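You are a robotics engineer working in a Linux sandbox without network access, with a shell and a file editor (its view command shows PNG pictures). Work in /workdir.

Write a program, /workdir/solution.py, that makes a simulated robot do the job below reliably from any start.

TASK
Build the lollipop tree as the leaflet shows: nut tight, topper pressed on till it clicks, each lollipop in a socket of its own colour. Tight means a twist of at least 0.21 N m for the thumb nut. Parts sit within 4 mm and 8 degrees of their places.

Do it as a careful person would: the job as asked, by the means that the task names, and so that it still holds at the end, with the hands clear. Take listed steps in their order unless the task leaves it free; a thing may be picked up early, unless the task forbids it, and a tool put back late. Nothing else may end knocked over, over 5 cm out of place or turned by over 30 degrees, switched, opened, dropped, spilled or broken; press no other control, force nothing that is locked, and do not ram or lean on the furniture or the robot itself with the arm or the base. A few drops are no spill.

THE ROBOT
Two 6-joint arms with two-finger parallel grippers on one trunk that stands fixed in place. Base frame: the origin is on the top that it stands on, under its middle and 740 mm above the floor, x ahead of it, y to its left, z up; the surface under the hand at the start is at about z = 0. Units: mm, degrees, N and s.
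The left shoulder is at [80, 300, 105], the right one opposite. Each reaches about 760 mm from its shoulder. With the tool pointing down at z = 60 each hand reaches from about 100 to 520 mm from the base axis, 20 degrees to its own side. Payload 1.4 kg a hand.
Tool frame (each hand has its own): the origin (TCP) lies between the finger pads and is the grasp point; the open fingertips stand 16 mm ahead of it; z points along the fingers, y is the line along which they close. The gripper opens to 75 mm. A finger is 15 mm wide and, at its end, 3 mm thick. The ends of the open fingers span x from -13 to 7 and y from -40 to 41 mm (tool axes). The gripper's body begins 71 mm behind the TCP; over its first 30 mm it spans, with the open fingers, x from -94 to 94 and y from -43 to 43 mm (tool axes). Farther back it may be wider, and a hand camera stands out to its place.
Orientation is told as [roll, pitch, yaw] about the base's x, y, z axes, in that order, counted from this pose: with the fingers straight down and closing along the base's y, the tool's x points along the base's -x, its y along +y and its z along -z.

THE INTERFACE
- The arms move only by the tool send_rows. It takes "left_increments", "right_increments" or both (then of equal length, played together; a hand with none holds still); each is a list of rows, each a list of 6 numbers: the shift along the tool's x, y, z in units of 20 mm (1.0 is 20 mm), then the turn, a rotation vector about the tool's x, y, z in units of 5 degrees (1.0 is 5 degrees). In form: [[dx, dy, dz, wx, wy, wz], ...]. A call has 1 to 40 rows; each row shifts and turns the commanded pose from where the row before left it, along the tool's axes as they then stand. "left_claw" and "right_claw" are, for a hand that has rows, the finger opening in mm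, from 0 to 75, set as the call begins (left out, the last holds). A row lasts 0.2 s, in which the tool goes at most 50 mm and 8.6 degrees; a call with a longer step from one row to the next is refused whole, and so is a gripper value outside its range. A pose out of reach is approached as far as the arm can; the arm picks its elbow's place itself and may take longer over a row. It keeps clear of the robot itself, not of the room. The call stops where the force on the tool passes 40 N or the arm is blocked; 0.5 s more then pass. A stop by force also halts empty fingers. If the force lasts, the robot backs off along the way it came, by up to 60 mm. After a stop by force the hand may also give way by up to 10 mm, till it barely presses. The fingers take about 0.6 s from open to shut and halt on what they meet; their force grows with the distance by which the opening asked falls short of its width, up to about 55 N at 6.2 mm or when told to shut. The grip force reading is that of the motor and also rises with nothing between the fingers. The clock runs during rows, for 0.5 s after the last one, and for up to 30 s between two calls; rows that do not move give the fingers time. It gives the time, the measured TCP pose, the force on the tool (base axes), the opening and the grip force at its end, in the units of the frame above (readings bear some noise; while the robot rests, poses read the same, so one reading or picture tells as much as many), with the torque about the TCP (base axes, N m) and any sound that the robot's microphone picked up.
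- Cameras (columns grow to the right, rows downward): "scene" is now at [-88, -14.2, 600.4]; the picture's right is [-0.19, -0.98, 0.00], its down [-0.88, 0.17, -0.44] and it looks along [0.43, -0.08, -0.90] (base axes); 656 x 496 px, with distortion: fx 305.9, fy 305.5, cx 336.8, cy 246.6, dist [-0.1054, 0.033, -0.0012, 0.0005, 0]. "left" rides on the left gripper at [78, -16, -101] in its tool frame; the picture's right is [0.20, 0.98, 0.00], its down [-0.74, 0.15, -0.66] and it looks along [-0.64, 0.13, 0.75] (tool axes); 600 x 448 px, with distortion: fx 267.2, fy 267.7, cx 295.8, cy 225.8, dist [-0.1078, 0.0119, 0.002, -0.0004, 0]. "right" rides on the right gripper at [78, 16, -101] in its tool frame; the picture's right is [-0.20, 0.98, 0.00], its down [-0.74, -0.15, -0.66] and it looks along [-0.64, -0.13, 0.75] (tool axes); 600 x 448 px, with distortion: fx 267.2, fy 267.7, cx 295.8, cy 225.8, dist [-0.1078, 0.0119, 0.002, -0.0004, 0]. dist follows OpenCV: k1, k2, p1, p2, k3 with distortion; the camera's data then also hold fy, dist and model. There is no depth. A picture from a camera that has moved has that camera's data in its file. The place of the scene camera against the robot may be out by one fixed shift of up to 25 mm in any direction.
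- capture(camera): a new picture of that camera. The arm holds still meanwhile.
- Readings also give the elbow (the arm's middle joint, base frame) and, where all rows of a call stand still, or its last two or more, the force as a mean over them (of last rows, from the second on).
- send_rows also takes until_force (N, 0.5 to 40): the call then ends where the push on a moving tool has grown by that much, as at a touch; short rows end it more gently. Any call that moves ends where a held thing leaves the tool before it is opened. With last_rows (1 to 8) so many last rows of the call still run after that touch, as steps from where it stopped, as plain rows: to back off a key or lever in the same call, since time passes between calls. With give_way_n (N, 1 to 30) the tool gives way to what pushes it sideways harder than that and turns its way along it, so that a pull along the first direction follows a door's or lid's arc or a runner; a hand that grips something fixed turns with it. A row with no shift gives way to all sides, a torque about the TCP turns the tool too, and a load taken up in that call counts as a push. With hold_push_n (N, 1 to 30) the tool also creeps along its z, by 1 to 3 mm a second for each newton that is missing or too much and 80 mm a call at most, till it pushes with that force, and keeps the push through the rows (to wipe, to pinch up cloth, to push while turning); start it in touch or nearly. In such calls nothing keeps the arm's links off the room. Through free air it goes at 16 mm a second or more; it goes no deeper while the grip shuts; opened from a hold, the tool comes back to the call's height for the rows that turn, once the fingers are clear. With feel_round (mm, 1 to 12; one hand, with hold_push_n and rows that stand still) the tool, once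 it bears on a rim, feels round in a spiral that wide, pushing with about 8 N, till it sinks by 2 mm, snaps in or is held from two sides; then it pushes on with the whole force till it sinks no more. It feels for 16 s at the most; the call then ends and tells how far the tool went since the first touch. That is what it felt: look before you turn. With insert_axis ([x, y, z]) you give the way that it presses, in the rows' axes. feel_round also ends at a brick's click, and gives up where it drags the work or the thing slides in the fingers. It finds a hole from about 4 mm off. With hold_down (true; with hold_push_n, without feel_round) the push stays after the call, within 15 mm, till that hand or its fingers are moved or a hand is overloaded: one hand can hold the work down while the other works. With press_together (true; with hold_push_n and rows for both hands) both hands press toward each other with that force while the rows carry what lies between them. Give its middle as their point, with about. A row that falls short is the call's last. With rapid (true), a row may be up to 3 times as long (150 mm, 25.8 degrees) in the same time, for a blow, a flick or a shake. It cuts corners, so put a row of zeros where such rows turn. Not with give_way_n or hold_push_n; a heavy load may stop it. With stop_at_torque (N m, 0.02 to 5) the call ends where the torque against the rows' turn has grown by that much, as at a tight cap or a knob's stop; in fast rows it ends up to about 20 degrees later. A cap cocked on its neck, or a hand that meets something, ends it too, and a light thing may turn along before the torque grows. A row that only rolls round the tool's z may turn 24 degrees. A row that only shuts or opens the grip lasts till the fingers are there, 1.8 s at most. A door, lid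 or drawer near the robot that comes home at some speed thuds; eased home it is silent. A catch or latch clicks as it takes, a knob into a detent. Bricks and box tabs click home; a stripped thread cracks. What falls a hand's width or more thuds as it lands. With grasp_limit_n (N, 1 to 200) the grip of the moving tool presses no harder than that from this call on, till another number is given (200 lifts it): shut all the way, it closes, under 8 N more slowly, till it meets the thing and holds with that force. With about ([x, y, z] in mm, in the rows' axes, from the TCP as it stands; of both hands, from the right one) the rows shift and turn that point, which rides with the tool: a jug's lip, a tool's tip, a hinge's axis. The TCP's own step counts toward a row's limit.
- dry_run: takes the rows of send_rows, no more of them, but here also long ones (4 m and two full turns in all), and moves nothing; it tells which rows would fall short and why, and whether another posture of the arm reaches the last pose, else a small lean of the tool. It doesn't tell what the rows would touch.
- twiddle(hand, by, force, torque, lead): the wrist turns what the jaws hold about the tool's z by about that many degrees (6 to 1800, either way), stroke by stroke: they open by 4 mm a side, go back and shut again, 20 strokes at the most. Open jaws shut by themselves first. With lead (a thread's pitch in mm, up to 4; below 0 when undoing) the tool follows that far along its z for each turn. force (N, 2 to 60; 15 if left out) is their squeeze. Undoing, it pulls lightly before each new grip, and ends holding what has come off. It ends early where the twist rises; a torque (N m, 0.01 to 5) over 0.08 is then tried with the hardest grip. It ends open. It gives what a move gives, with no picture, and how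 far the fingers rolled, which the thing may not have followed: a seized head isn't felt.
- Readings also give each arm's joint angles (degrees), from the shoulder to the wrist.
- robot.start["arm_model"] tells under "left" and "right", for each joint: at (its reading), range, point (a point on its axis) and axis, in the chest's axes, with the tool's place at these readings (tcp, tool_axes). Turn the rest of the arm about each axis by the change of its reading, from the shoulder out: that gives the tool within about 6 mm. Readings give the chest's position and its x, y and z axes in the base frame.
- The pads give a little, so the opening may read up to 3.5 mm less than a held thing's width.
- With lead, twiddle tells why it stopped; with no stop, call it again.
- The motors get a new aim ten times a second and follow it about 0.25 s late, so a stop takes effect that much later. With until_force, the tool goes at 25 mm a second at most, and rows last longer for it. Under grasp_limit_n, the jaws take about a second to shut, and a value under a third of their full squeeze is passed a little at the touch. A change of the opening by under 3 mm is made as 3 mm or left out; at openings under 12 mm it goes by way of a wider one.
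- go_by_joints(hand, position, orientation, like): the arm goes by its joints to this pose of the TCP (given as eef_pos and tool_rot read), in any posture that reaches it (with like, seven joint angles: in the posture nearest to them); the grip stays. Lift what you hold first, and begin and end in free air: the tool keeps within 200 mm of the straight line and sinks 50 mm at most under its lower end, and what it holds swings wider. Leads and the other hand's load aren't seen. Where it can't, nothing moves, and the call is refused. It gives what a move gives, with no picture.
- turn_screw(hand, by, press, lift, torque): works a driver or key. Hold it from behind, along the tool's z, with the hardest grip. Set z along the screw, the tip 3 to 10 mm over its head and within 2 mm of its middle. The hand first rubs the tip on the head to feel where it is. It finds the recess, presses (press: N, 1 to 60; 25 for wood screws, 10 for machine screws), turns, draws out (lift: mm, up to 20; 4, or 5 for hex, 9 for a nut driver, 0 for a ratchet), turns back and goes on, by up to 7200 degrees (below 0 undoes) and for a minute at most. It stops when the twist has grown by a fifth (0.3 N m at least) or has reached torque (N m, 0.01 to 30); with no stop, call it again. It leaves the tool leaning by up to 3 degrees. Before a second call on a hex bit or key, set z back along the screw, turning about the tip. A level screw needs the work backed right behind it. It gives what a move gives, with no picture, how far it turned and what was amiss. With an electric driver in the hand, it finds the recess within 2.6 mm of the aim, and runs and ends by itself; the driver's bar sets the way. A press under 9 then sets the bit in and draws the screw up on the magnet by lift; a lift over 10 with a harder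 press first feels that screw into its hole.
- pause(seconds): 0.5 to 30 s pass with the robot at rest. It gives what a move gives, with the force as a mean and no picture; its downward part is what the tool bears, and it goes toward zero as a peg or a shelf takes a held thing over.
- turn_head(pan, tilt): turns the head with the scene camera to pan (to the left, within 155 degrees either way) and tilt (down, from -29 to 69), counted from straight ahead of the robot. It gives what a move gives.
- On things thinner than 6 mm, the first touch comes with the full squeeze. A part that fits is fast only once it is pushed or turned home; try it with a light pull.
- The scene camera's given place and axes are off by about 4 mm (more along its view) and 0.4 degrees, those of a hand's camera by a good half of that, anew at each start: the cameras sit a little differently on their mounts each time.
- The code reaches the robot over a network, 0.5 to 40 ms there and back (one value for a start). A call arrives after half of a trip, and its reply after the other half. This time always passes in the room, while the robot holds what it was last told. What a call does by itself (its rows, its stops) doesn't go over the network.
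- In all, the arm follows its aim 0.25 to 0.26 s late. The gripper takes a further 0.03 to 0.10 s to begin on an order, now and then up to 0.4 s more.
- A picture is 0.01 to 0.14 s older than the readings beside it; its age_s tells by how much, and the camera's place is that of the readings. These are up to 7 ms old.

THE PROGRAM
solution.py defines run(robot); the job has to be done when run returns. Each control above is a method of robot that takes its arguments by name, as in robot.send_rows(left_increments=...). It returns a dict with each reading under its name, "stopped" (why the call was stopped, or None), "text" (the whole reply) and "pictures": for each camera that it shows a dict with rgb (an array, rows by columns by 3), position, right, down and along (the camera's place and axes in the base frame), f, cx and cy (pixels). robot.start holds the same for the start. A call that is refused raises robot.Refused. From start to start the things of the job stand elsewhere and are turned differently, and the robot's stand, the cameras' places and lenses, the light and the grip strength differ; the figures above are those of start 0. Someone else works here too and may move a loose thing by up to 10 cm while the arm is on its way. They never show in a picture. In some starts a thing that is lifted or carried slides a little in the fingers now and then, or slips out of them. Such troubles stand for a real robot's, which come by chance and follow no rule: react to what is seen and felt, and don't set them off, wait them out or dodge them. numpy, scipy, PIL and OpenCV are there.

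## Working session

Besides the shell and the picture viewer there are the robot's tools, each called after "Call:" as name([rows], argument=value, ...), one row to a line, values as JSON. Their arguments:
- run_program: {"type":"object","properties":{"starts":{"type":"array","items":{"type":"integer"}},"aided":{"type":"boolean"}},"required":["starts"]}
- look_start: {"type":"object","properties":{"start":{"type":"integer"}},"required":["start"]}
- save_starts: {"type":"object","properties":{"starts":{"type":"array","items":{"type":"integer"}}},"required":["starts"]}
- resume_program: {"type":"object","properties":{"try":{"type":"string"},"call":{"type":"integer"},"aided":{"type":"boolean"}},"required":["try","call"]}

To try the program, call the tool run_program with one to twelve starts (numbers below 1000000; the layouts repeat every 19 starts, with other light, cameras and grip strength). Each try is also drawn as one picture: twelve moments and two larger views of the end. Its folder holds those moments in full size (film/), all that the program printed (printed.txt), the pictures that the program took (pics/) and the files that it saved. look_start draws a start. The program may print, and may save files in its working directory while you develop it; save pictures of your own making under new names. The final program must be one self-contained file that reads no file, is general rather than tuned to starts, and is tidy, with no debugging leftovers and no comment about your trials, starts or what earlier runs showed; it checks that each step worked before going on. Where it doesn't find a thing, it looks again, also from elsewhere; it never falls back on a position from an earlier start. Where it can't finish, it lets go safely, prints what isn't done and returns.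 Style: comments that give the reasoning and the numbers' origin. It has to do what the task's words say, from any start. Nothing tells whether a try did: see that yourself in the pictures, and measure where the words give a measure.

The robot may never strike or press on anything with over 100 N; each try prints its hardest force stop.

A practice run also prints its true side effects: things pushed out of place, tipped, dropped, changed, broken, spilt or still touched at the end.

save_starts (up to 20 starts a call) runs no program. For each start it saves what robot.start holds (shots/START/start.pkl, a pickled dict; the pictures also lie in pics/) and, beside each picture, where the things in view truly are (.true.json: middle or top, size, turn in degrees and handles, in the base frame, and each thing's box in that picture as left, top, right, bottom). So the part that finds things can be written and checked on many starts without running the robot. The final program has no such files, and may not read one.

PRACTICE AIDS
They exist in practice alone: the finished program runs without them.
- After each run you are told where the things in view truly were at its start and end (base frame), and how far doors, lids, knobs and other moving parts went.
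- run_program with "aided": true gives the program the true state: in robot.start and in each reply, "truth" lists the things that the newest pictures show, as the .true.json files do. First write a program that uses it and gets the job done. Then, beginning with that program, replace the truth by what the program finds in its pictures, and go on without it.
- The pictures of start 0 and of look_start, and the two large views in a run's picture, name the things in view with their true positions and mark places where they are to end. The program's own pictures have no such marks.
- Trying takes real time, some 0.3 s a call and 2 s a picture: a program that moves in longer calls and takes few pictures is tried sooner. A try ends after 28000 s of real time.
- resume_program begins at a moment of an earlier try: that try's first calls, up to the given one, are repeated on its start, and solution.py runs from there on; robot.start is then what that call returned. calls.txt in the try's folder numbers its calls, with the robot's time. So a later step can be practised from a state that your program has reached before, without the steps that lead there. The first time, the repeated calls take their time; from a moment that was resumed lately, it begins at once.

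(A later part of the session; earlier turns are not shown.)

```bash
cd /workdir; cat src/40_camera.py src/50_parts.py src/60_fitting.py
```

```text
# ----------------------------------------------------------------------------------------------
# Cameras
# ----------------------------------------------------------------------------------------------

class Lens:
    """A camera's optics, with OpenCV's distortion. Points are in the camera's frame."""

    def __init__(self, picture):
        self.focus = np.array([picture["f"], picture["fy"]])
        self.middle = np.array([picture["cx"], picture["cy"]])
        self.dist = np.array(picture["dist"], float)
        self.size = np.array(picture["rgb"].shape[1::-1])

    def pixels(self, points):
        depth = points[..., 2]
        x, y = points[..., 0] / np.maximum(depth, 1e-3), points[..., 1] / np.maximum(depth, 1e-3)
        k1, k2, p1, p2, _ = self.dist
        rr = x * x + y * y
        radial = 1 + (k1 + k2 * np.minimum(rr, 3)) * np.minimum(rr, 3)  # the formula folds back outside the picture
        bent = np.stack([x * radial + 2 * p1 * x * y + p2 * (rr + 2 * x * x),
                         y * radial + p1 * (rr + 2 * y * y) + 2 * p2 * x * y], -1)
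        return np.where((depth > 1)[..., None], np.clip(bent * self.focus + self.middle, -9e3, 9e3), -9e3)

    def rays(self, pixels):
        flat = ((np.asarray(pixels, float) - self.middle) / self.focus).reshape(-1, 1, 2)
        flat = cv2.undistortPointsIter(flat, np.eye(3), self.dist, None, None, (cv2.TERM_CRITERIA_COUNT, 20, 0))
        return unit(np.c_[flat[:, 0], np.ones(len(flat))]).reshape(np.shape(pixels)[:-1] + (3,))


def sample(image, pixels, smooth=True):
    """The image's values at any array of pixels; zero outside it."""
    flat = pixels.reshape(-1, 2).astype(np.float32)
    padded = np.r_[flat, np.zeros((-len(flat) % 1024 or 1024, 2), np.float32)].reshape(-1, 1024, 2)
    values = cv2.remap(image, padded, None, cv2.INTER_LINEAR if smooth else cv2.INTER_NEAREST)
    return values.reshape((-1,) + image.shape[2:])[:len(flat)].reshape(pixels.shape[:-1] + image.shape[2:])


def unhidden(lens, mount, opening, pad):
    """The part of a hand camera's picture that the hand itself leaves free."""
    fingers = [[(x, s * (opening / 2 + y), z) for z, back, thick in rows for x in (back, 6.5) for y in (0, thick)]
               for s in (-1, 1) for rows in zip(FINGER, FINGER[1:])]
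    body = [(x, y, z) for x in (-94, -40, 8) for y in np.linspace(-52, 52, 5) for z in (-58, -95)]
    hidden = np.zeros(lens.size[::-1], np.uint8)
    for piece in fingers + [body]:
        cv2.fillConvexPoly(hidden, cv2.convexHull(lens.pixels(carry(inverse(mount), piece)).round().astype(np.int32)), 1)
    return 1 - cv2.dilate(hidden, cv2.getStructuringElement(cv2.MORPH_ELLIPSE, (2 * pad + 1,) * 2))


class View:
    """A picture and where its camera stood. Its owner is an arm or the head; the given arms may be in its way."""

    def __init__(self, picture, owner, arms):
        self.rgb, self.lens, self.owner = picture["rgb"], Lens(picture), owner
        self.links = [arm.links() for arm in arms]
        self.given = frame(picture["position"], picture["along"], picture["right"])
        self.on_hand = isinstance(owner, Arm)
        if self.on_hand:
            self.q, self.opening = owner.q + owner.hang(owner.q), owner.opening
            self.given = inverse(owner.read) @ self.given
        self.correct()

    def correct(self):
        """Places the camera by what is known of its errors by now."""
        self.pose = self.mount = mounted(self.given, self.owner.mount)
        self.free = np.ones(self.rgb.shape[:2], np.uint8)
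        if self.on_hand:
            self.tool = self.owner.stand @ forward(self.q + self.owner.zeros, self.owner.side)
            self.pose = self.tool @ self.mount
            # 5 mm of unknown mount move the fingers' image by 14 px.
            self.free = unhidden(self.lens, self.mount, self.opening, 16 if self.owner.doubt else 3)
        self.free[:2] = self.free[-2:] = self.free[:, :2] = self.free[:, -2:] = 0

    @property
    def eye(self):
        return self.pose[:3, 3]

    def pixels(self, points):
        return self.lens.pixels((points - self.eye) @ self.pose[:3, :3])

    def rays(self, pixels):
        return self.lens.rays(pixels) @ self.pose[:3, :3].T

    def scale(self, point):
        """Pixels to the millimetre at a point."""
        return self.lens.focus[0] / norm(point - self.eye)

    def sees(self, points):
        return sample(self.free, self.pixels(np.asarray(points, float)), False) > 0

    def colours(self, points):
        return sample(self.rgb, self.pixels(points)).astype(np.float32)


class Head:
    """The head with the scene camera."""

    name = "scene"

    def __init__(self, robot, arms):
        self.robot, self.arms, self.mount = robot, arms, np.zeros(6)

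    def look(self, pan):
        self.robot.turn_head(pan=float(pan), tilt=55)  # at this tilt the table's whole depth is in the picture
        return View(self.robot.capture(camera="scene")["pictures"]["scene"], self, self.arms)


def snap(arm):
    arm.last_view = View(arm.robot.capture(camera=arm.name)["pictures"][arm.name], arm, [arm])
    return arm.last_view


def mounted(given, error):
    return shift(error[:3]) @ given @ pose_of(np.r_[0, 0, 0, error[3:]])


# ----------------------------------------------------------------------------------------------
# The kit. Sizes (mm) were measured in calibrated pictures of the parts.
# ----------------------------------------------------------------------------------------------

STALKED, RINGS = ("lollipop", "topper"), ("short sleeve", "long sleeve", "nut")
HEIGHTS = {"base": 22, "short sleeve": 22, "large tier": 15.5, "long sleeve": 45.5, "small tier": 15.5, "nut": 13.5}
CHAMFER, SHOULDER, STUD_TOP = 112, 119.5, 150.5  # heights on the post
STACK_TOP = sum(HEIGHTS.values()) - HEIGHTS["nut"]
THREAD_TOP, PITCH = 128, 1.25  # over its thread the stud is plain, and the nut slides
TOPPER_DEPTH = 8.5  # how far it goes onto the stud
SOCKET_LENGTH, SOCKET_DEPTH = 25, 21
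RACK_TOP = 25


def lollipop(colour):
    """Head, twist of the wrapper, stick. Its origin is the head's middle; z runs down the stick."""
    solids = [ball((0, 0, 0), 12.6, colour), rod(12 * Z, 22.3 * Z, 2.5, colour, 5.3), rod(22.3 * Z, 77.2 * Z, 1.9, "white")]
    return Thing("lollipop", solids, colour=colour, name=colour + " lollipop")


def topper():
    """Ball, stem and foot, with axes like a lollipop's."""
    solids = [ball((0, 0, 0), 19.5, "pink"), rod(19 * Z, 36 * Z, 4.8, "white"), rod(36 * Z, 41 * Z, 4.8, "white", 8),
              rod(41 * Z, 52.3 * Z, 8, "white", 12.6)]
    return Thing("topper", solids, colour="pink")


def sleeve(kind):
    return Thing(kind, [rod(0 * Z, HEIGHTS[kind] * Z, 14, "red")], colour="red")


def nut():
    return Thing("nut", [rod(0 * Z, HEIGHTS["nut"] * Z, 15.9, "brass")], colour="brass")


def tier(kind):
    """Hub, disc and sockets, which lean out by 16 degrees. The hole's long side lies along x."""
    radius, colours = (82, ("red", "yellow") * 4) if kind == "large tier" else (52, ("green", "purple", "orange") * 2)
    solids = [rod(3.5 * Z, HEIGHTS[kind] * Z, 13.5), rod(0 * Z, 3.5 * Z, radius, "white")]
    for k, colour in enumerate(colours):
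        place = turn(2, 360 * k / len(colours)) @ shift((radius - 12, 0, 3.5)) @ turn(1, 16)
        solids.append(rod(*carry(place, [0 * Z, SOCKET_LENGTH * Z]), 5.9, colour))
    return Thing(kind, solids, colour="white")


def base():
    """Disc, its rise, the post (which mirrors the disc, so has no outline), its chamfer and the stud."""
    chamfer = block(shift(Z * (CHAMFER + SHOULDER) / 2), (16, 10, SHOULDER - CHAMFER), "steel")
    chamfer.corners[chamfer.corners[:, 2] > CHAMFER + 1, 0] *= 9 / 16
    solids = [rod(0 * Z, 11 * Z, 74.6, "red"), rod(11 * Z, HEIGHTS["base"] * Z, 70, None, 14),
              block(shift(Z * CHAMFER / 2), (16, 10, CHAMFER)), chamfer, rod(SHOULDER * Z, STUD_TOP * Z, 3.9)]
    return Thing("base", solids, colour="red")


def rack(length):
    return Thing("rack", [block(shift(RACK_TOP / 2 * Z), (length, 90, RACK_TOP), "pine")], colour="pine", name=f"{length} mm rack")


def leaflet():
    """The sheet, from its lower edge, and the wedge behind it."""
    solids = [block(turn(1, 22.4) @ shift((2, 0, 146)), (4, 420, 292), "white"), block(shift((90, 0, 60)), (80, 420, 120))]
    return Thing("leaflet", solids, colour="white")


def length_of(thing):
    """From the ball's middle to the other end."""
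    return thing.solids[-1].pose[2, 3] + thing.solids[-1].half[2]


def middle_of(thing):
    """The middle of the solid by which it is taken."""
    return (thing.pose @ thing.solids[0].pose)[:3, 3]


def end_of(thing):
    """The middle of the end that goes into or onto its place."""
    return thing.place + thing.axis * (length_of(thing) if thing.kind in STALKED else 0)


def width_of(thing, part=0):
    return 2 * thing.solids[part].extent[0]


# ----------------------------------------------------------------------------------------------
# Laying a thing's shape over pictures
# ----------------------------------------------------------------------------------------------

# Each colour as a stretch in the plane of log(red / green) and log(green / blue), from its look in
# glare to its look in shade, and half the stretch's width. Lights and cameras shift it by 0.06.
COLOURS = {"red": ((0.65, 0.02), (1.6, 0.3), 0.24), "orange": ((0.68, 0.7), (0.72, 1.6), 0.2),
           "yellow": ((0.15, 0.85), (0.2, 1.9), 0.2), "brass": ((0.26, 0.9), (0.42, 1.7), 0.24),
           "green": ((-0.45, 0.55), (-0.8, 1.05), 0.24), "purple": ((0.25, -0.35), (0.6, -0.9), 0.2),
           "pink": ((0.5, -0.24), (0.85, -0.26), 0.18), "wood": ((0.16, 0.18), (0.34, 0.42), 0.12),
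           "white": ((0.0, 0.0), (0.06, 0.1), 0.17), "pine": ((0.26, 0.42), (0.45, 0.65), 0.13)}


def tint(rgb):
    logs = np.log(rgb.astype(np.float32) + 6)  # the 6 keeps the grain of dark pixels from counting as colour
    return logs[..., 0] - logs[..., 1], logs[..., 1] - logs[..., 2]


def likeness(tints, colour):
    """From 0 to 1, how well tints match a colour."""
    (a, b), (far_a, far_b), width = COLOURS[colour]
    a, b, da, db = tints[0] - a, tints[1] - b, far_a - a, far_b - b
    along = np.clip((a * da + b * db) / (da * da + db * db), 0, 1)
    return np.clip(2 - 1.5 * np.hypot(a - along * da, b - along * db) / width, 0, 1)


def contrast(inside, outside, colour):
    """From 0 to 1, how much two colours look like the two sides of the edge of a thing of this colour."""
    if colour == "steel":  # it has any look but that of the red base behind it
        return contrast(outside, inside, "red")
    own = likeness(tint(inside), colour)
    if colour in ("white", "pine"):  # pale things differ from the table more in brightness than in tint
        channel = 2 if colour == "white" else 1
        return own * np.clip(np.log((inside[..., channel] + 6) / (outside[..., channel] + 6)) / 0.3, 0, 1)
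    return np.clip(own - likeness(tint(outside), colour), 0, 1)


def outline(solid, eye, spacing):
    """Points on a solid's outline as seen from the eye, with outward directions; in the thing's frame."""
    middle = solid.pose[:3, 3]
    ahead, distance = unit(middle - eye), norm(middle - eye)
    across = np.array(square_to(ahead))
    if solid.corners is None:
        n = max(12, int(2 * np.pi * solid.skin / spacing))
        out, lean = ring(1, 0, n)[:, :2] @ across, solid.skin / distance
        return middle + solid.skin * (out * np.sqrt(1 - lean**2) - ahead * lean), out
    rays = solid.corners - eye
    flat = rays @ across.T / np.maximum(rays @ ahead, 1)[:, None] * distance
    hull = cv2.convexHull(flat.astype(np.float32), returnPoints=False)[:, 0]
    hull = np.r_[hull, hull[0]]
    length = np.r_[0, np.cumsum(norm(np.diff(flat[hull], axis=0)))]
    n = int(np.clip(length[-1] / spacing, 12, 70))
    where = np.interp((np.arange(n) + 0.5) / n * length[-1], length, np.arange(len(hull)))
    a, b = solid.corners[hull[where.astype(int)]], solid.corners[hull[where.astype(int) + 1]]
    points = a + (b - a) * (where % 1)[:, None]
    out = unit(np.cross(b - a, points - eye))
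    return points, out * np.sign(np.sum(out * (points - middle), 1))[:, None]


def hidden(points, view, things):
    """For each point, whether one of the things stands between it and the camera.

    The camera's own hand is in view.free, and the trunk's padded shape is too generous to tell by.
    """
    rays = view.eye - points
    steps = np.r_[1.5:20:2.5, 20:70:5, 70:norm(rays).max():9]
    way = points[:, None] + unit(rays)[:, None] * np.minimum(steps, norm(rays)[:, None])[..., None]
    low, high, covered = way.min((0, 1)), way.max((0, 1)), np.zeros(len(points), bool)
    for thing in [*things, *view.links]:
        a, b = thing.bounds()
        if thing.name not in (view.owner.name, "trunk") and (a < high).all() and (b > low).all():
            near = np.nonzero(((way > a) & (way < b)).all(-1))
            covered[near[0][thing.distance(way[near]) < -0.2]] = True
    return covered


class Edges:
    """A thing's outline in one view, and where the picture shows an edge near each point of it."""

    def __init__(self, thing, view, reach, others):
        self.view, eye = view, carry(inverse(thing.pose), [view.eye])[0]
        scale = view.scale(thing.place)
        pieces = [(k, *outline(solid, eye, max(1.5, 2.5 / scale))) for k, solid in enumerate(thing.solids) if solid.colour]
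        solid = np.concatenate([np.full(len(points), k) for k, points, _ in pieces])
        points, out = (np.concatenate([piece[k] for piece in pieces]) for k in (1, 2))
        placed, beside = carry(thing.pose, points), carry(thing.pose, points + 0.5 * out)
        shown = view.sees(placed)
        if shown.any():
            shown[shown] = ~hidden(beside[shown], view, [thing, *others])
        self.solid, self.points = solid[shown], points[shown]
        pixels = view.pixels(placed[shown])
        tangent = unit(view.pixels(placed + np.cross(beside - placed, unit(placed - view.eye)))[shown] - pixels)
        self.normal = tangent[:, ::-1] * [1, -1]
        self.normal *= np.sign(np.sum(self.normal * (view.pixels(beside[shown]) - pixels), 1))[:, None]
        self.pixels, self.strength = pixels, np.zeros(len(pixels))
        if len(pixels):
            self.search(thing, max(1.5, reach * scale), scale)

    def search(self, thing, reach, scale):
        """Colours are read every half pixel across the outline, and compared 2 px to either side."""
        n = int(np.ceil(2 * reach))
        offsets = np.arange(-n - 4, n + 5) / 2
        across = self.pixels[:, None] + self.normal[:, None] * offsets[:, None]
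        rgb, free = sample(self.view.rgb, across).astype(np.float32), sample(self.view.free, across, False)
        inside, outside, score = rgb[:, :-8].copy(), rgb[:, 8:], np.zeros((len(rgb), 2 * n + 1))
        for k in np.unique(self.solid):
            solid, mine = thing.solids[k], self.solid == k
            if solid.corners is not None and solid.radius and solid.radius * scale < 2.5:
                inside[mine] = rgb[mine, 2:-6]  # a thin rod is narrower than that
            score[mine] = contrast(inside[mine], outside[mine], solid.colour)
        # The edge lies where the colour changes fastest from the inner one to the outer one.
        slope = np.sum((rgb[:, 3:-5] - rgb[:, 5:-3]) * unit(inside - outside), -1)
        score *= free[:, :-8] * free[:, 8:]
        best = (score * np.sqrt(np.maximum(slope, 0)) / (1 + (offsets[4:-4] / reach) ** 2 / 2)).argmax(1)
        rows = np.arange(len(rgb))
        way = unit(inside[rows, best] - outside[rows, best])
        near = best[:, None] + np.arange(1, 8)
        drop = np.maximum(-np.diff(np.sum(rgb[rows[:, None], near] * way[:, None], -1)), 0) ** 2 + 1e-6
        found = np.sum(drop * (offsets[near[:, :-1]] + 0.25), 1) / drop.sum(1)
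        self.pixels = self.pixels + self.normal * found[:, None]
        self.strength = score[rows, best] * np.clip(slope[rows, best] / 6, 0, 1)

    def misses(self, pose):
        return np.sum((self.view.pixels(carry(pose, self.points)) - self.pixels) * self.normal, 1)


class Fit:
    """The pose at which a thing's outline best meets the edges in some views.

    spread tells how far the present pose may be out: mm along and degrees about the given axes,
    through the thing's origin. share is, for each solid, the part of its visible outline that was
    found, and count the number of outline points that it rests on.
    """

    def __init__(self, thing, views, spread, reaches=(5, 2.5, 1.2), others=(), axes=np.eye(4)):
        about = shift(thing.place) @ frame(np.zeros(3), axes[:3, 2], axes[:3, 0])
        rest, spread, x = inverse(about) @ thing.pose, np.array(spread, float), np.zeros(6)

        def posed(x):
            return about @ pose_of(x * spread) @ rest

        for reach in reaches:
            edges = [Edges(thing.at(posed(x)), view, reach, others) for view in views]

            def misses(x):
                pose = posed(x)
                return np.concatenate([np.zeros(0)] + [e.misses(pose) for e in edges])

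            strength = np.concatenate([np.zeros(0)] + [e.strength for e in edges])
            # Neighbouring points share their errors, so a view counts as 25 of them at the most.
            weight = np.concatenate([np.zeros(0)] + [e.strength * min(1, 5 / np.sqrt(e.strength.sum() + 1)) for e in edges])
            wide = np.concatenate([np.zeros(0)] + [np.full(len(e.points), reach * e.view.scale(thing.place)) for e in edges])
            for narrowing in (0.6, 0.35, 0.2):
                tolerance = np.maximum(0.5, wide * narrowing)
                trust = weight / tolerance / np.sqrt(1 + (misses(x) / tolerance) ** 2)
                x, covariance = least_squares(lambda x: np.r_[trust * misses(x), x], x, 1)
        self.pose, self.doubt = posed(x), np.sqrt(np.diag(covariance)) * spread
        solid = np.concatenate([np.zeros(0, int)] + [e.solid for e in edges])
        self.count = np.bincount(solid, minlength=len(thing.solids))
        met = (strength > 0.3) & (np.abs(misses(x)) < np.maximum(1.0, 0.6 * wide))
        self.share = np.bincount(solid, met, len(thing.solids)) / np.maximum(self.count, 1)
        self.quality, self.edges = met.sum() / max(len(met), 1), edges
```

```bash
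cd /workdir; cat src/65_finding.py
```

```text
# ----------------------------------------------------------------------------------------------
# Finding things
# ----------------------------------------------------------------------------------------------

CELL = 4.0
# Cells over all that the arms can reach, and somewhat more.
GRID = np.stack(np.meshgrid(np.arange(-200, 900, CELL), np.arange(-1000, 1000, CELL), [0.0], indexing="ij"), -1)[:, :, 0]

# How far a first guess may be out (see Fit), for a thing that rests on the table and for any other.
RESTING, LOOSE = (6, 6, 0.3, 0.2, 0.2, 6), (6, 6, 6, 6, 6, 6)


def table_colour(view):
    """The median colour of the table's wood in a view."""
    rgb = view.rgb[::6, ::6][view.free[::6, ::6] > 0]
    wood = rgb[(likeness(tint(rgb), "wood") > 0.5) & (rgb[:, 0] > 45)]
    return np.median(wood if len(wood) > 50 else rgb, 0)


def stands_out(rgb, tints, colour, table):
    """From 0 to 1, how much pixels look like this colour rather than like the table."""
    if colour == "white":  # twice the wood's blue in the same light, and a third more in a shadow
        return likeness(tints, colour) * np.clip(np.log((rgb[..., 2] + 6) / (table[2] + 6)) / 0.25 - 1, 0, 1)
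    if colour == "pine":  # yellower than the table by 0.2, and lighter
        yellower = np.clip((tints[1] - tint(table)[1]) / 0.1 - 0.4, 0, 1)
        return yellower * (tints[0] > 0.15) * (tints[1] < 0.75) * np.clip(rgb[..., 1] / table[1] * 3 - 2.2, 0, 1)
    return likeness(tints, colour)


def from_above(views, colours, z):
    """For each colour a map of the cells at this height: the share of the views that show it there."""
    points, weights = (GRID + Z * z).astype(np.float32), np.full(GRID.shape[:2], 0.02, np.float32)
    maps = np.zeros((len(colours),) + GRID.shape[:2], np.float32)
    for view in views:
        rays = points - view.eye.astype(np.float32)
        pixels = view.lens.pixels(rays @ view.pose[:3, :3].astype(np.float32))
        shown = sample(view.free, pixels, False) > 0
        weight = unit(rays[shown])[:, 2] ** 2  # a flat view is easily blocked
        rgb = sample(view.rgb, pixels[shown]).astype(np.float32)
        tints, table = tint(rgb), table_colour(view)
        weights[shown] += weight
        for colour, share in zip(colours, maps):
            share[shown] += weight * stands_out(rgb, tints, colour, table)
    return maps / weights


def stencil(half, radius, yaw=0.0, rim=12.0):
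    """A filter that answers 1 to a rounded rectangle with nothing of its colour in a rim round it."""
    n = int((norm(half) + radius + rim) / CELL) + 1
    cells = np.stack(np.meshgrid(*[np.arange(-n, n + 1) * CELL] * 2, [0.0], indexing="ij"), -1)[:, :, 0]
    out = Solid(turn(2, yaw), (*half, 1e4), radius, 0, None).distance(cells)
    inside, round_it = out < 0, (out > CELL) & (out < CELL + rim)
    return (inside / inside.sum() - round_it / round_it.sum()).astype(np.float32)


def best_place(shares, half, radius=0.0, yaws=(0,), rim=12.0, allowed=True):
    """The score and pose at which a map looks most like a rounded rectangle."""
    best = (-1.0, None)
    for yaw in yaws:
        scores = cv2.filter2D(shares, -1, stencil(half, radius, yaw, rim), borderType=cv2.BORDER_CONSTANT) * allowed
        cell = np.unravel_index(scores.argmax(), scores.shape)
        if scores[cell] > best[0]:
            best = (scores[cell], shift(GRID[cell]) @ turn(2, yaw))
    return best


def nearest_views(views, point, most=6):
    shown = [view for view in views if view.sees(point)]
    return sorted(shown, key=lambda view: -view.scale(point) * np.sqrt(max(unit(view.eye - point)[2], 0)))[:most]


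def turn_by_sockets(tier, views, most):
    """The tier turned about its axis, by so many degrees at most, till its sockets' colours match the pictures."""
    yaws = np.arange(-most, most, 2.0)
    scores = np.zeros(len(yaws))
    for socket, view in product(tier.solids[2:], views):
        middles = carry(tier.pose @ turn(2, yaws), [socket.pose[:3, 3]])[:, 0]
        scores += likeness(tint(view.colours(middles)), socket.colour)
    return tier.at(tier.pose @ turn(2, yaws[ndimage.gaussian_filter1d(scores, 2, mode="wrap").argmax()]))


def sphere_of_directions(n):
    k = np.arange(n) + 0.5
    z = 1 - 2 * k / n
    return heading(k * 137.508) * np.sqrt(1 - z * z)[:, None] + Z * z[:, None]


DIRECTIONS = sphere_of_directions(7000)  # 2.4 degrees apart: 3 mm at a stick's end


def stick_scores(thing, views, directions):
    """How well a white stick (or the topper's stem and foot) shows along each direction from the ball."""
    last = thing.solids[-1]
    along = np.linspace(26, length_of(thing) - 4, 8)
    scores = np.zeros(len(directions))
    for view in views:
        size = 2 * int((last.radius + 4) * view.scale(thing.place)) + 3
        blue = np.log(view.rgb[..., 2].astype(np.float32) + 6)
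        ridge = cv2.morphologyEx(blue, cv2.MORPH_TOPHAT, np.ones((size, size), np.uint8))
        white = np.clip(ridge / 0.5, 0, 1) * likeness(tint(view.rgb), "white") * view.free
        points = thing.place + directions[:, None] * along[:, None]
        # Seen end on, a stick would be no more than the ball's own band or glint.
        clear = norm(np.cross(points - thing.place, unit(thing.place - view.eye))) > thing.solids[0].skin + 2
        scores += (sample(white.astype(np.float32), view.pixels(points)) * clear).mean(1)
        if thing.kind == "lollipop":
            scores += 0.3 * likeness(tint(view.colours(thing.place + 20 * directions)), thing.colour)
    return scores / len(views)


def laid_flat(thing):
    """The pose in which a thing would rest on the table, with its place and heading as they are."""
    if thing.kind in RINGS and abs(thing.axis[2]) < 0.7:
        return shift([*thing.place[:2], width_of(thing) / 2]) @ turn(2, bearing(thing.axis)) @ turn(1, 90)
    if thing.kind not in STALKED:
        return shift(thing.place * [1, 1, 0]) @ turn(2, bearing(thing.pose[:3, 0]))
    # It lies on the band round its ball, which stands 0.5 mm proud, and on its other end.
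    last, height = thing.solids[-1], thing.solids[0].skin + 0.5
    dip = np.degrees(np.arcsin((height - last.radius - last.flare) / length_of(thing)))
    return shift([*thing.place[:2], height]) @ turn(2, bearing(thing.axis)) @ turn(1, 90 + dip)


def rests(thing):
    flat = laid_flat(thing)
    return abs(flat[2, 3] - thing.place[2]) < 4 and angle(flat[:3, 2], thing.axis) < 5


def borne(thing, others):
    """Whether the table or another thing bears it. Parts of larger things may pass for one that hangs in the air."""
    if rests(thing) or (thing.kind in STALKED and abs(thing.place[2] - width_of(thing) / 2) < 4):
        return True
    balls, bearers = load_balls(thing), [other for other in others if other.kind not in ("leaflet", "wall")]
    return Obstacles(bearers).gap(balls[None, :, :3], balls[:, 3])[0] < 4


def surest(found):
    return max(found, key=lambda one: one[0])


def fit_stalked(thing, views, others):
    """How sure, and in what pose, the views show a lollipop or the topper whose ball's place is roughly known."""
    radius = thing.solids[0].skin
    low = thing.place[2] < radius + 7
    alone = Thing("ball", thing.solids[:1], shift([*thing.place[:2], radius + 0.5]) if low else thing.pose)
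    fit = Fit(alone, views, (6, 6, 1 if low else 12, 1, 1, 1), (6, 2), others)
    if fit.quality < 0.1:
        return 0.0, fit.pose
    thing = thing.at(fit.pose)
    tip = thing.place[2] + DIRECTIONS[:, 2] * length_of(thing) - thing.solids[-1].extent[0] * (thing.place[2] < 40)
    possible = (tip > -4) & (tip < thing.place[2] + 40)  # not through the table, nor steeply up
    axis = DIRECTIONS[possible][(stick_scores(thing, views, DIRECTIONS[possible]) + 0.05 * (tip[possible] < 3)).argmax()]
    # The white band halves the ball, and the half that was found may be either.
    fits = [refit(thing.at(frame(thing.place + axis * along * radius, axis, square_to(axis)[0])), views, others, (3.5, 1.5))
            for along in (0, -0.7, 0.7)]
    found = [(belief(thing, fit), fit.pose) for fit in fits]
    if thing.place[2] > 45 and surest(found)[0] < 0.6:  # on a white tier, only its band tells where the stalk is
        axis = DIRECTIONS[band_scores(thing, views, others, DIRECTIONS).argmax()]
        found += [fit_stalk(thing.at(frame(thing.place, way * axis, square_to(axis)[0])), views[:4], others) for way in (-1, 1)]
    return surest([(sure - 0.4 * (not borne(thing.at(pose), others)), pose) for sure, pose in found])


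def fit_ring(thing, middle, views, others):
    """The same for a sleeve or the nut whose middle is roughly known: standing, or else lying or leaning any way."""
    def posed(axis):
        return thing.at(frame(middle - axis * HEIGHTS[thing.kind] / 2, axis, square_to(axis)[0]))

    def fit_from(axis, views):
        if middle[2] < max(25, HEIGHTS[thing.kind]) and axis[2] in (0, 1):
            return refit(thing.at(laid_flat(posed(axis))), views, others, (8, 3, 1.2))
        return refit(thing.at(Fit(posed(axis), views, (6, 6, 10, 20, 20, 20), (9, 5), others).pose), views, others, (3, 1.2))

    def judged(fit):
        return belief(thing, fit) - 0.4 * (not borne(thing.at(fit.pose), others)), fit.pose

    upright = judged(fit_from(Z, views))
    if upright[0] > 0.7:
        return upright
    axes = [*heading(np.arange(0, 180, 30)), *unit(heading(np.arange(0, 360, 60)) + Z)]
    best = max([fit_from(axis, views[:3]) for axis in axes], key=lambda fit: fit.quality)
    sure, pose = judged(refit(thing.at(best.pose), views, others))
    return surest([upright, (sure - 0.15, pose)])  # with all that freedom, a shape fits something more easily


def band_scores(thing, views, others, directions):
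    """From 0 to 1, how well the white band round the ball lies square to each direction."""
    radius, sums, total = thing.solids[0].skin, 0, 20.0
    for view in views:
        normals = DIRECTIONS[::6][DIRECTIONS[::6] @ unit(view.eye - thing.place) > 0.3]
        points = thing.place + radius * normals
        shown = view.sees(points) & ~hidden(points, view, others)
        pale = 1 - likeness(tint(view.colours(points[shown])), thing.colour)
        band = np.clip((0.21 - np.abs(directions @ normals[shown].T)) / 0.1 + 0.5, 0, 1)  # it is 0.42 radii wide
        sums, total = sums + band @ pale, total + band.sum(1)
    return sums / total


def side_scores(thing, view, others, swings, width):
    """How well the stalk shows if it is swung about the line of sight by each of these angles, and at how many points.

    It is even along its length and has edges, of any kind, on both sides; they are read this far to
    either side. Its upper end may lie up to 2 mm beside the ball's middle, which isn't known better.
    """
    along = np.linspace(thing.solids[0].skin + 3, length_of(thing) - 1, 24)[:, None]
    distances = np.array([solid.distance(Z * along + 30 * X) for solid in thing.solids[1:]])
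    radius, white = 30 - distances.min(0)[:, None], np.array([solid.colour == "white" for solid in thing.solids[1:]])[distances.argmin(0)]
    shown, sight = ~hidden(thing.place + thing.axis * along, view, others), unit(thing.place - view.eye)
    axes = Rotation.from_rotvec(sight * swings[:, None], degrees=True).apply(thing.axis)[:, None]
    across, beside = unit(np.cross(sight, axes)), np.arange(-2, 3.0)[:, None]
    middles = thing.place + axes * along + across * (1 - along / length_of(thing)) * beside[..., None, None]
    sides = [np.clip(norm(np.log((view.colours(middles + side * across * (radius - width)) + 6)
                                 / (view.colours(middles + side * across * (radius + width)) + 6))) / 0.3, 0, 1)
             for side in (-1, 1)]
    rgb = view.colours(middles)
    even = 1 / (1 + (norm(np.diff(np.log(rgb + 6), axis=-2, prepend=np.log(rgb[..., :1, :] + 6))) / 0.3) ** 2)
    pale = np.clip(2 - np.hypot(tint(rgb)[0] - 0.08, tint(rgb)[1] - 0.14) / 0.25, 0, 1)  # the table tints it
    look = np.where(white, even * pale, likeness(tint(rgb), thing.colour))
    scores = ((np.minimum(*sides) + np.mean(sides, 0)) / 2 * look * shown * view.sees(middles)).sum(-1)
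    return (scores - 0.3 * beside**2).max(0), (shown & view.sees(thing.place + thing.axis * along)).sum()


def fit_stalk(thing, views, others, grip=0 * Y):
    """How sure, and in what pose, the views show a lollipop or the topper whose ball is known to a few millimetres.

    On the tree a white stalk shows against white, lighter or darker. So the ball is placed by its
    colour, and the stalk is then swung about it till both its sides lie on edges. The band is too
    coarse to measure by, but keeps the stalk off the edges of other things. What the views leave
    open stays as it was known; in a hand, the stalk hardly swings toward the line of the grip.
    """
    loose = 3 if len(views) > 1 else 1.5  # one view tells the ball's distance badly
    fit = Fit(Thing("ball", thing.solids[:1], thing.pose), views, (loose, loose, loose, 1, 1, 1), (6, 2.5, 1.2), others)
    thing, known, best_band = thing.at(shift(fit.pose[:3, 3] - thing.place) @ thing.pose), thing.axis, 0
    for step, n, width in ((2.0, 40, 1.2), (0.8, 12, 1.2), (0.2, 9, 0.6)):  # degrees, steps to either side, mm
        turns = step * (np.indices((2 * n + 1,) * 2).reshape(2, -1).T - n) @ np.array(square_to(thing.axis))
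        directions, sides, points = Rotation.from_rotvec(turns, degrees=True).apply(thing.axis), 0, 0
        for view in views:
            flat = np.cross(unit(thing.place - view.eye), np.r_[[thing.axis], directions])
            swings = angle(flat[0], flat[1:]) * np.sign(directions @ flat[0])
            tried = np.linspace(swings.min(), swings.max(), 6 * n + 1)
            scores, count = side_scores(thing, view, others, tried, width)
            sides, points = sides + np.interp(swings, tried, ndimage.maximum_filter1d(scores, 3 if step > 1 else 1)), points + count
        bands = band_scores(thing, views, others, directions)
        best_band = max(best_band, bands.max())
        evidence = sides + 60 * np.minimum(bands - best_band + 0.04, 0)  # counted in points of the stalk
        scores = (evidence - 0.8 * np.log1p((angle(directions, known) / 2) ** 2)
                  - np.log1p(((directions - known) @ grip / 0.04) ** 2))
        weights = np.maximum(scores - scores.max() + 0.5, 0) * (angle(directions, directions[scores.argmax()]) < 2)
        thing.pose = frame(thing.place, weights @ directions, thing.pose[:3, 0])
    return min(fit.quality / 0.7, 1.3 * evidence[scores.argmax()] / max(points, 12)), thing.pose


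def refit(thing, views, others, reaches=(5, 2.5, 1.2)):
    """Fits a thing from near its pose, held to the table if it rests on that."""
    if not rests(thing):
        fit = Fit(thing, views, (4, 4, 2, 3, 3, 5), reaches, others)
        if not rests(thing.at(fit.pose)):
            return fit
        thing = thing.at(fit.pose)
    return Fit(thing.at(laid_flat(thing)), views, RESTING, reaches, others)


def belief(thing, fit):
    """From 0 to 1. A ball alone doesn't make a lollipop, nor a white disc a tier."""
    if fit.count.sum() < 12:
        return 0.0
    if thing.kind in STALKED:
        # The white band takes a fifth of the ball's outline. A few points alone match many things.
        shown = min(1, fit.count[0] / 20) * min(1, fit.count[-1] / 12)
        return np.sqrt(min(1, fit.share[0] / 0.8) * fit.share[-1] * shown)
    if "tier" in thing.kind:
        return np.average(fit.share[2:], weights=fit.count[2:] + 1e-3)
    return fit.quality


def turn_by_hole(tier, views):
    """The large tier's sockets repeat every 90 degrees; the dark slot in its hub tells which turn is the true one."""
    spots = carry(tier.pose, heading(np.arange(0, 360, 90)) * 6.5 + HEIGHTS[tier.kind] * Z)  # the slot is 16 by 10
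    light = sum(np.log(view.colours(spots) + 6).sum(1) * view.scale(tier.place) ** 2 for view in views if view.sees(spots).all())
    return tier.at(tier.pose @ turn(2, 90 * (tier.kind == "large tier" and np.sum(light * np.array([1, -1, 1, -1])) > 0)))


def spot_large(thing, views, known, allowed):
    """How well the base, a tier, a rack or the leaflet shows from above, and its pose there.

    A thing that has a pose is sought at that height, and turned about as it was.
    """
    was = np.eye(4) if thing.pose is None else shift(-thing.place * [1, 1, 0]) @ thing.pose
    solid = next(solid for solid in thing.solids if solid.colour)
    for other in known:
        if other.kind in ("base", "large tier", "small tier", "rack"):
            allowed = allowed & (norm((GRID - other.place)[..., :2]) > 70)
    if thing.kind == "leaflet":
        # Its front edge is the line where white begins; further back its image spreads out.
        white = from_above(views, ["white"], 0)[0]
        rising = np.maximum(white - np.roll(ndimage.maximum_filter1d(white, 3, axis=0), 4, axis=0), 0)
        score, pose = best_place(rising, (6, solid.half[1]), yaws=range(-20, 21, 2), allowed=allowed)
        return score, pose @ shift((-5, 0, 0))
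    shares = from_above(views, [thing.colour], was[2, 3] + 2 * solid.half[2])[0]
    yaws = range(0, 180, 6) if thing.kind == "rack" else [0]
    score, pose = best_place(shares, solid.half[:2], solid.radius, yaws, allowed=allowed)
    return score, pose @ was


def find_large(thing, views, known, allowed):
    """Looks for the base, a tier, a rack or the leaflet; gives it posed, or None."""
    score, pose = spot_large(thing, views, known, allowed)
    if score < 0.2:
        return None
    most, thing = 90 if thing.pose is None else 44, thing.at(pose)
    views = nearest_views(views, thing.place + 10 * Z, 8)
    if "tier" in thing.kind:
        thing = turn_by_sockets(thing, views, most)
    fit = refit(thing, views, known, (8, 4, 2))
    if "tier" in thing.kind and belief(thing, fit) < 0.5:  # it may have fallen onto something
        tilts = [shift(12 * Z) @ mounted_about(thing.pose, np.r_[0, 0, 0, 14 * heading(a)]) for a in range(0, 360, 90)]
        fits = [Fit(turn_by_sockets(thing.at(pose), views, most), views, (12, 12, 12, 12, 12, 6), (14, 8, 4, 2), known) for pose in tilts]
        fit = max(fit, *fits, key=lambda one: belief(thing, one) + 0.1 * (one is fit))
    if belief(thing, fit) > 0.3:
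        return thing.at(fit.pose)
    return thing if score > 0.3 else None  # before the cameras are calibrated, only the map agrees


def find_small(wanted, views, known, allowed):
    """Looks for lollipops, sleeves, the nut and the topper; gives those found, the surest first."""
    # Such a thing lies on the table, leans on a rack or stands in one, or has fallen onto a tier.
    heights = [13, 38, 60, 84] + [122, 145] * any(thing.kind == "small tier" and thing.place[2] > 50 for thing in known)
    colours = sorted({"yellow" if thing.colour == "brass" else thing.colour for thing in wanted})
    leads = []
    for z in heights:
        for colour, shares in zip(colours, from_above(views, colours, z)):
            scores = cv2.filter2D(shares, -1, stencil((0, 0), 18 if colour == "pink" else 12.5, rim=8)) * allowed
            peaks = (scores > 0.22) & (scores == ndimage.maximum_filter(scores, 5))
            leads += [(score, colour, point + Z * z) for score, point in zip(scores[peaks], GRID[peaks])]
    found = []
    for score, colour, point in sorted(leads, key=lambda lead: -lead[0] - 0.15 * (lead[2][2] < 20)):
        others = known + [thing for _, thing in found]
        near = nearest_views([view for view in views if view.sees(point) and not hidden(
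            point + 25 * unit(view.eye - point)[None], view, others)[0]], point)
        # Colour that known things of that colour account for is no lead.
        alike = [Thing("", solids, thing.pose) for thing in others
                 for solids in [[s for s in thing.solids if s.colour == colour or s.colour == "brass" == thing.colour]] if solids]
        rays = [point + unit(point - view.eye) * np.arange(-110, 111, 5.0)[:, None] for view in near]
        if not near or np.mean([any(thing.distance(ray).min() < 4 for thing in alike) for ray in rays]) > 0.6:
            continue
        guesses = []
        choice = {t.name: t for t in wanted if t.colour == colour or (t.colour, colour) == ("brass", "yellow")}
        for thing in sorted(choice.values(), key=lambda thing: thing.kind in RINGS):
            if thing.kind in STALKED:
                guesses.append((*fit_stalked(thing.at(shift(point)), near, others), thing))
                if 0.15 < guesses[-1][0] < 0.6 and point[2] < 20:  # it may have rolled between the pictures
                    sure, pose = fit_stalked(thing.at(shift(point)), near[:1], others)
                    guesses += [(sure, pose, thing)] * int(sure > 0.75 and rests(thing.at(pose)))
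            elif all(guess[0] < 0.8 for guess in guesses):
                guesses.append((*fit_ring(thing, point, near, others), thing))
        guesses = [(sure, thing.at(pose)) for sure, pose, thing in guesses if sure > 0.45 and all(
            other.distance(middle_of(thing.at(pose))) > (-6 if other.kind == "trunk" else 3) for other in others if other.kind != "rack")]
        if guesses:
            found.append(surest(guesses))
    return sorted(found, key=lambda guess: -guess[0])
```

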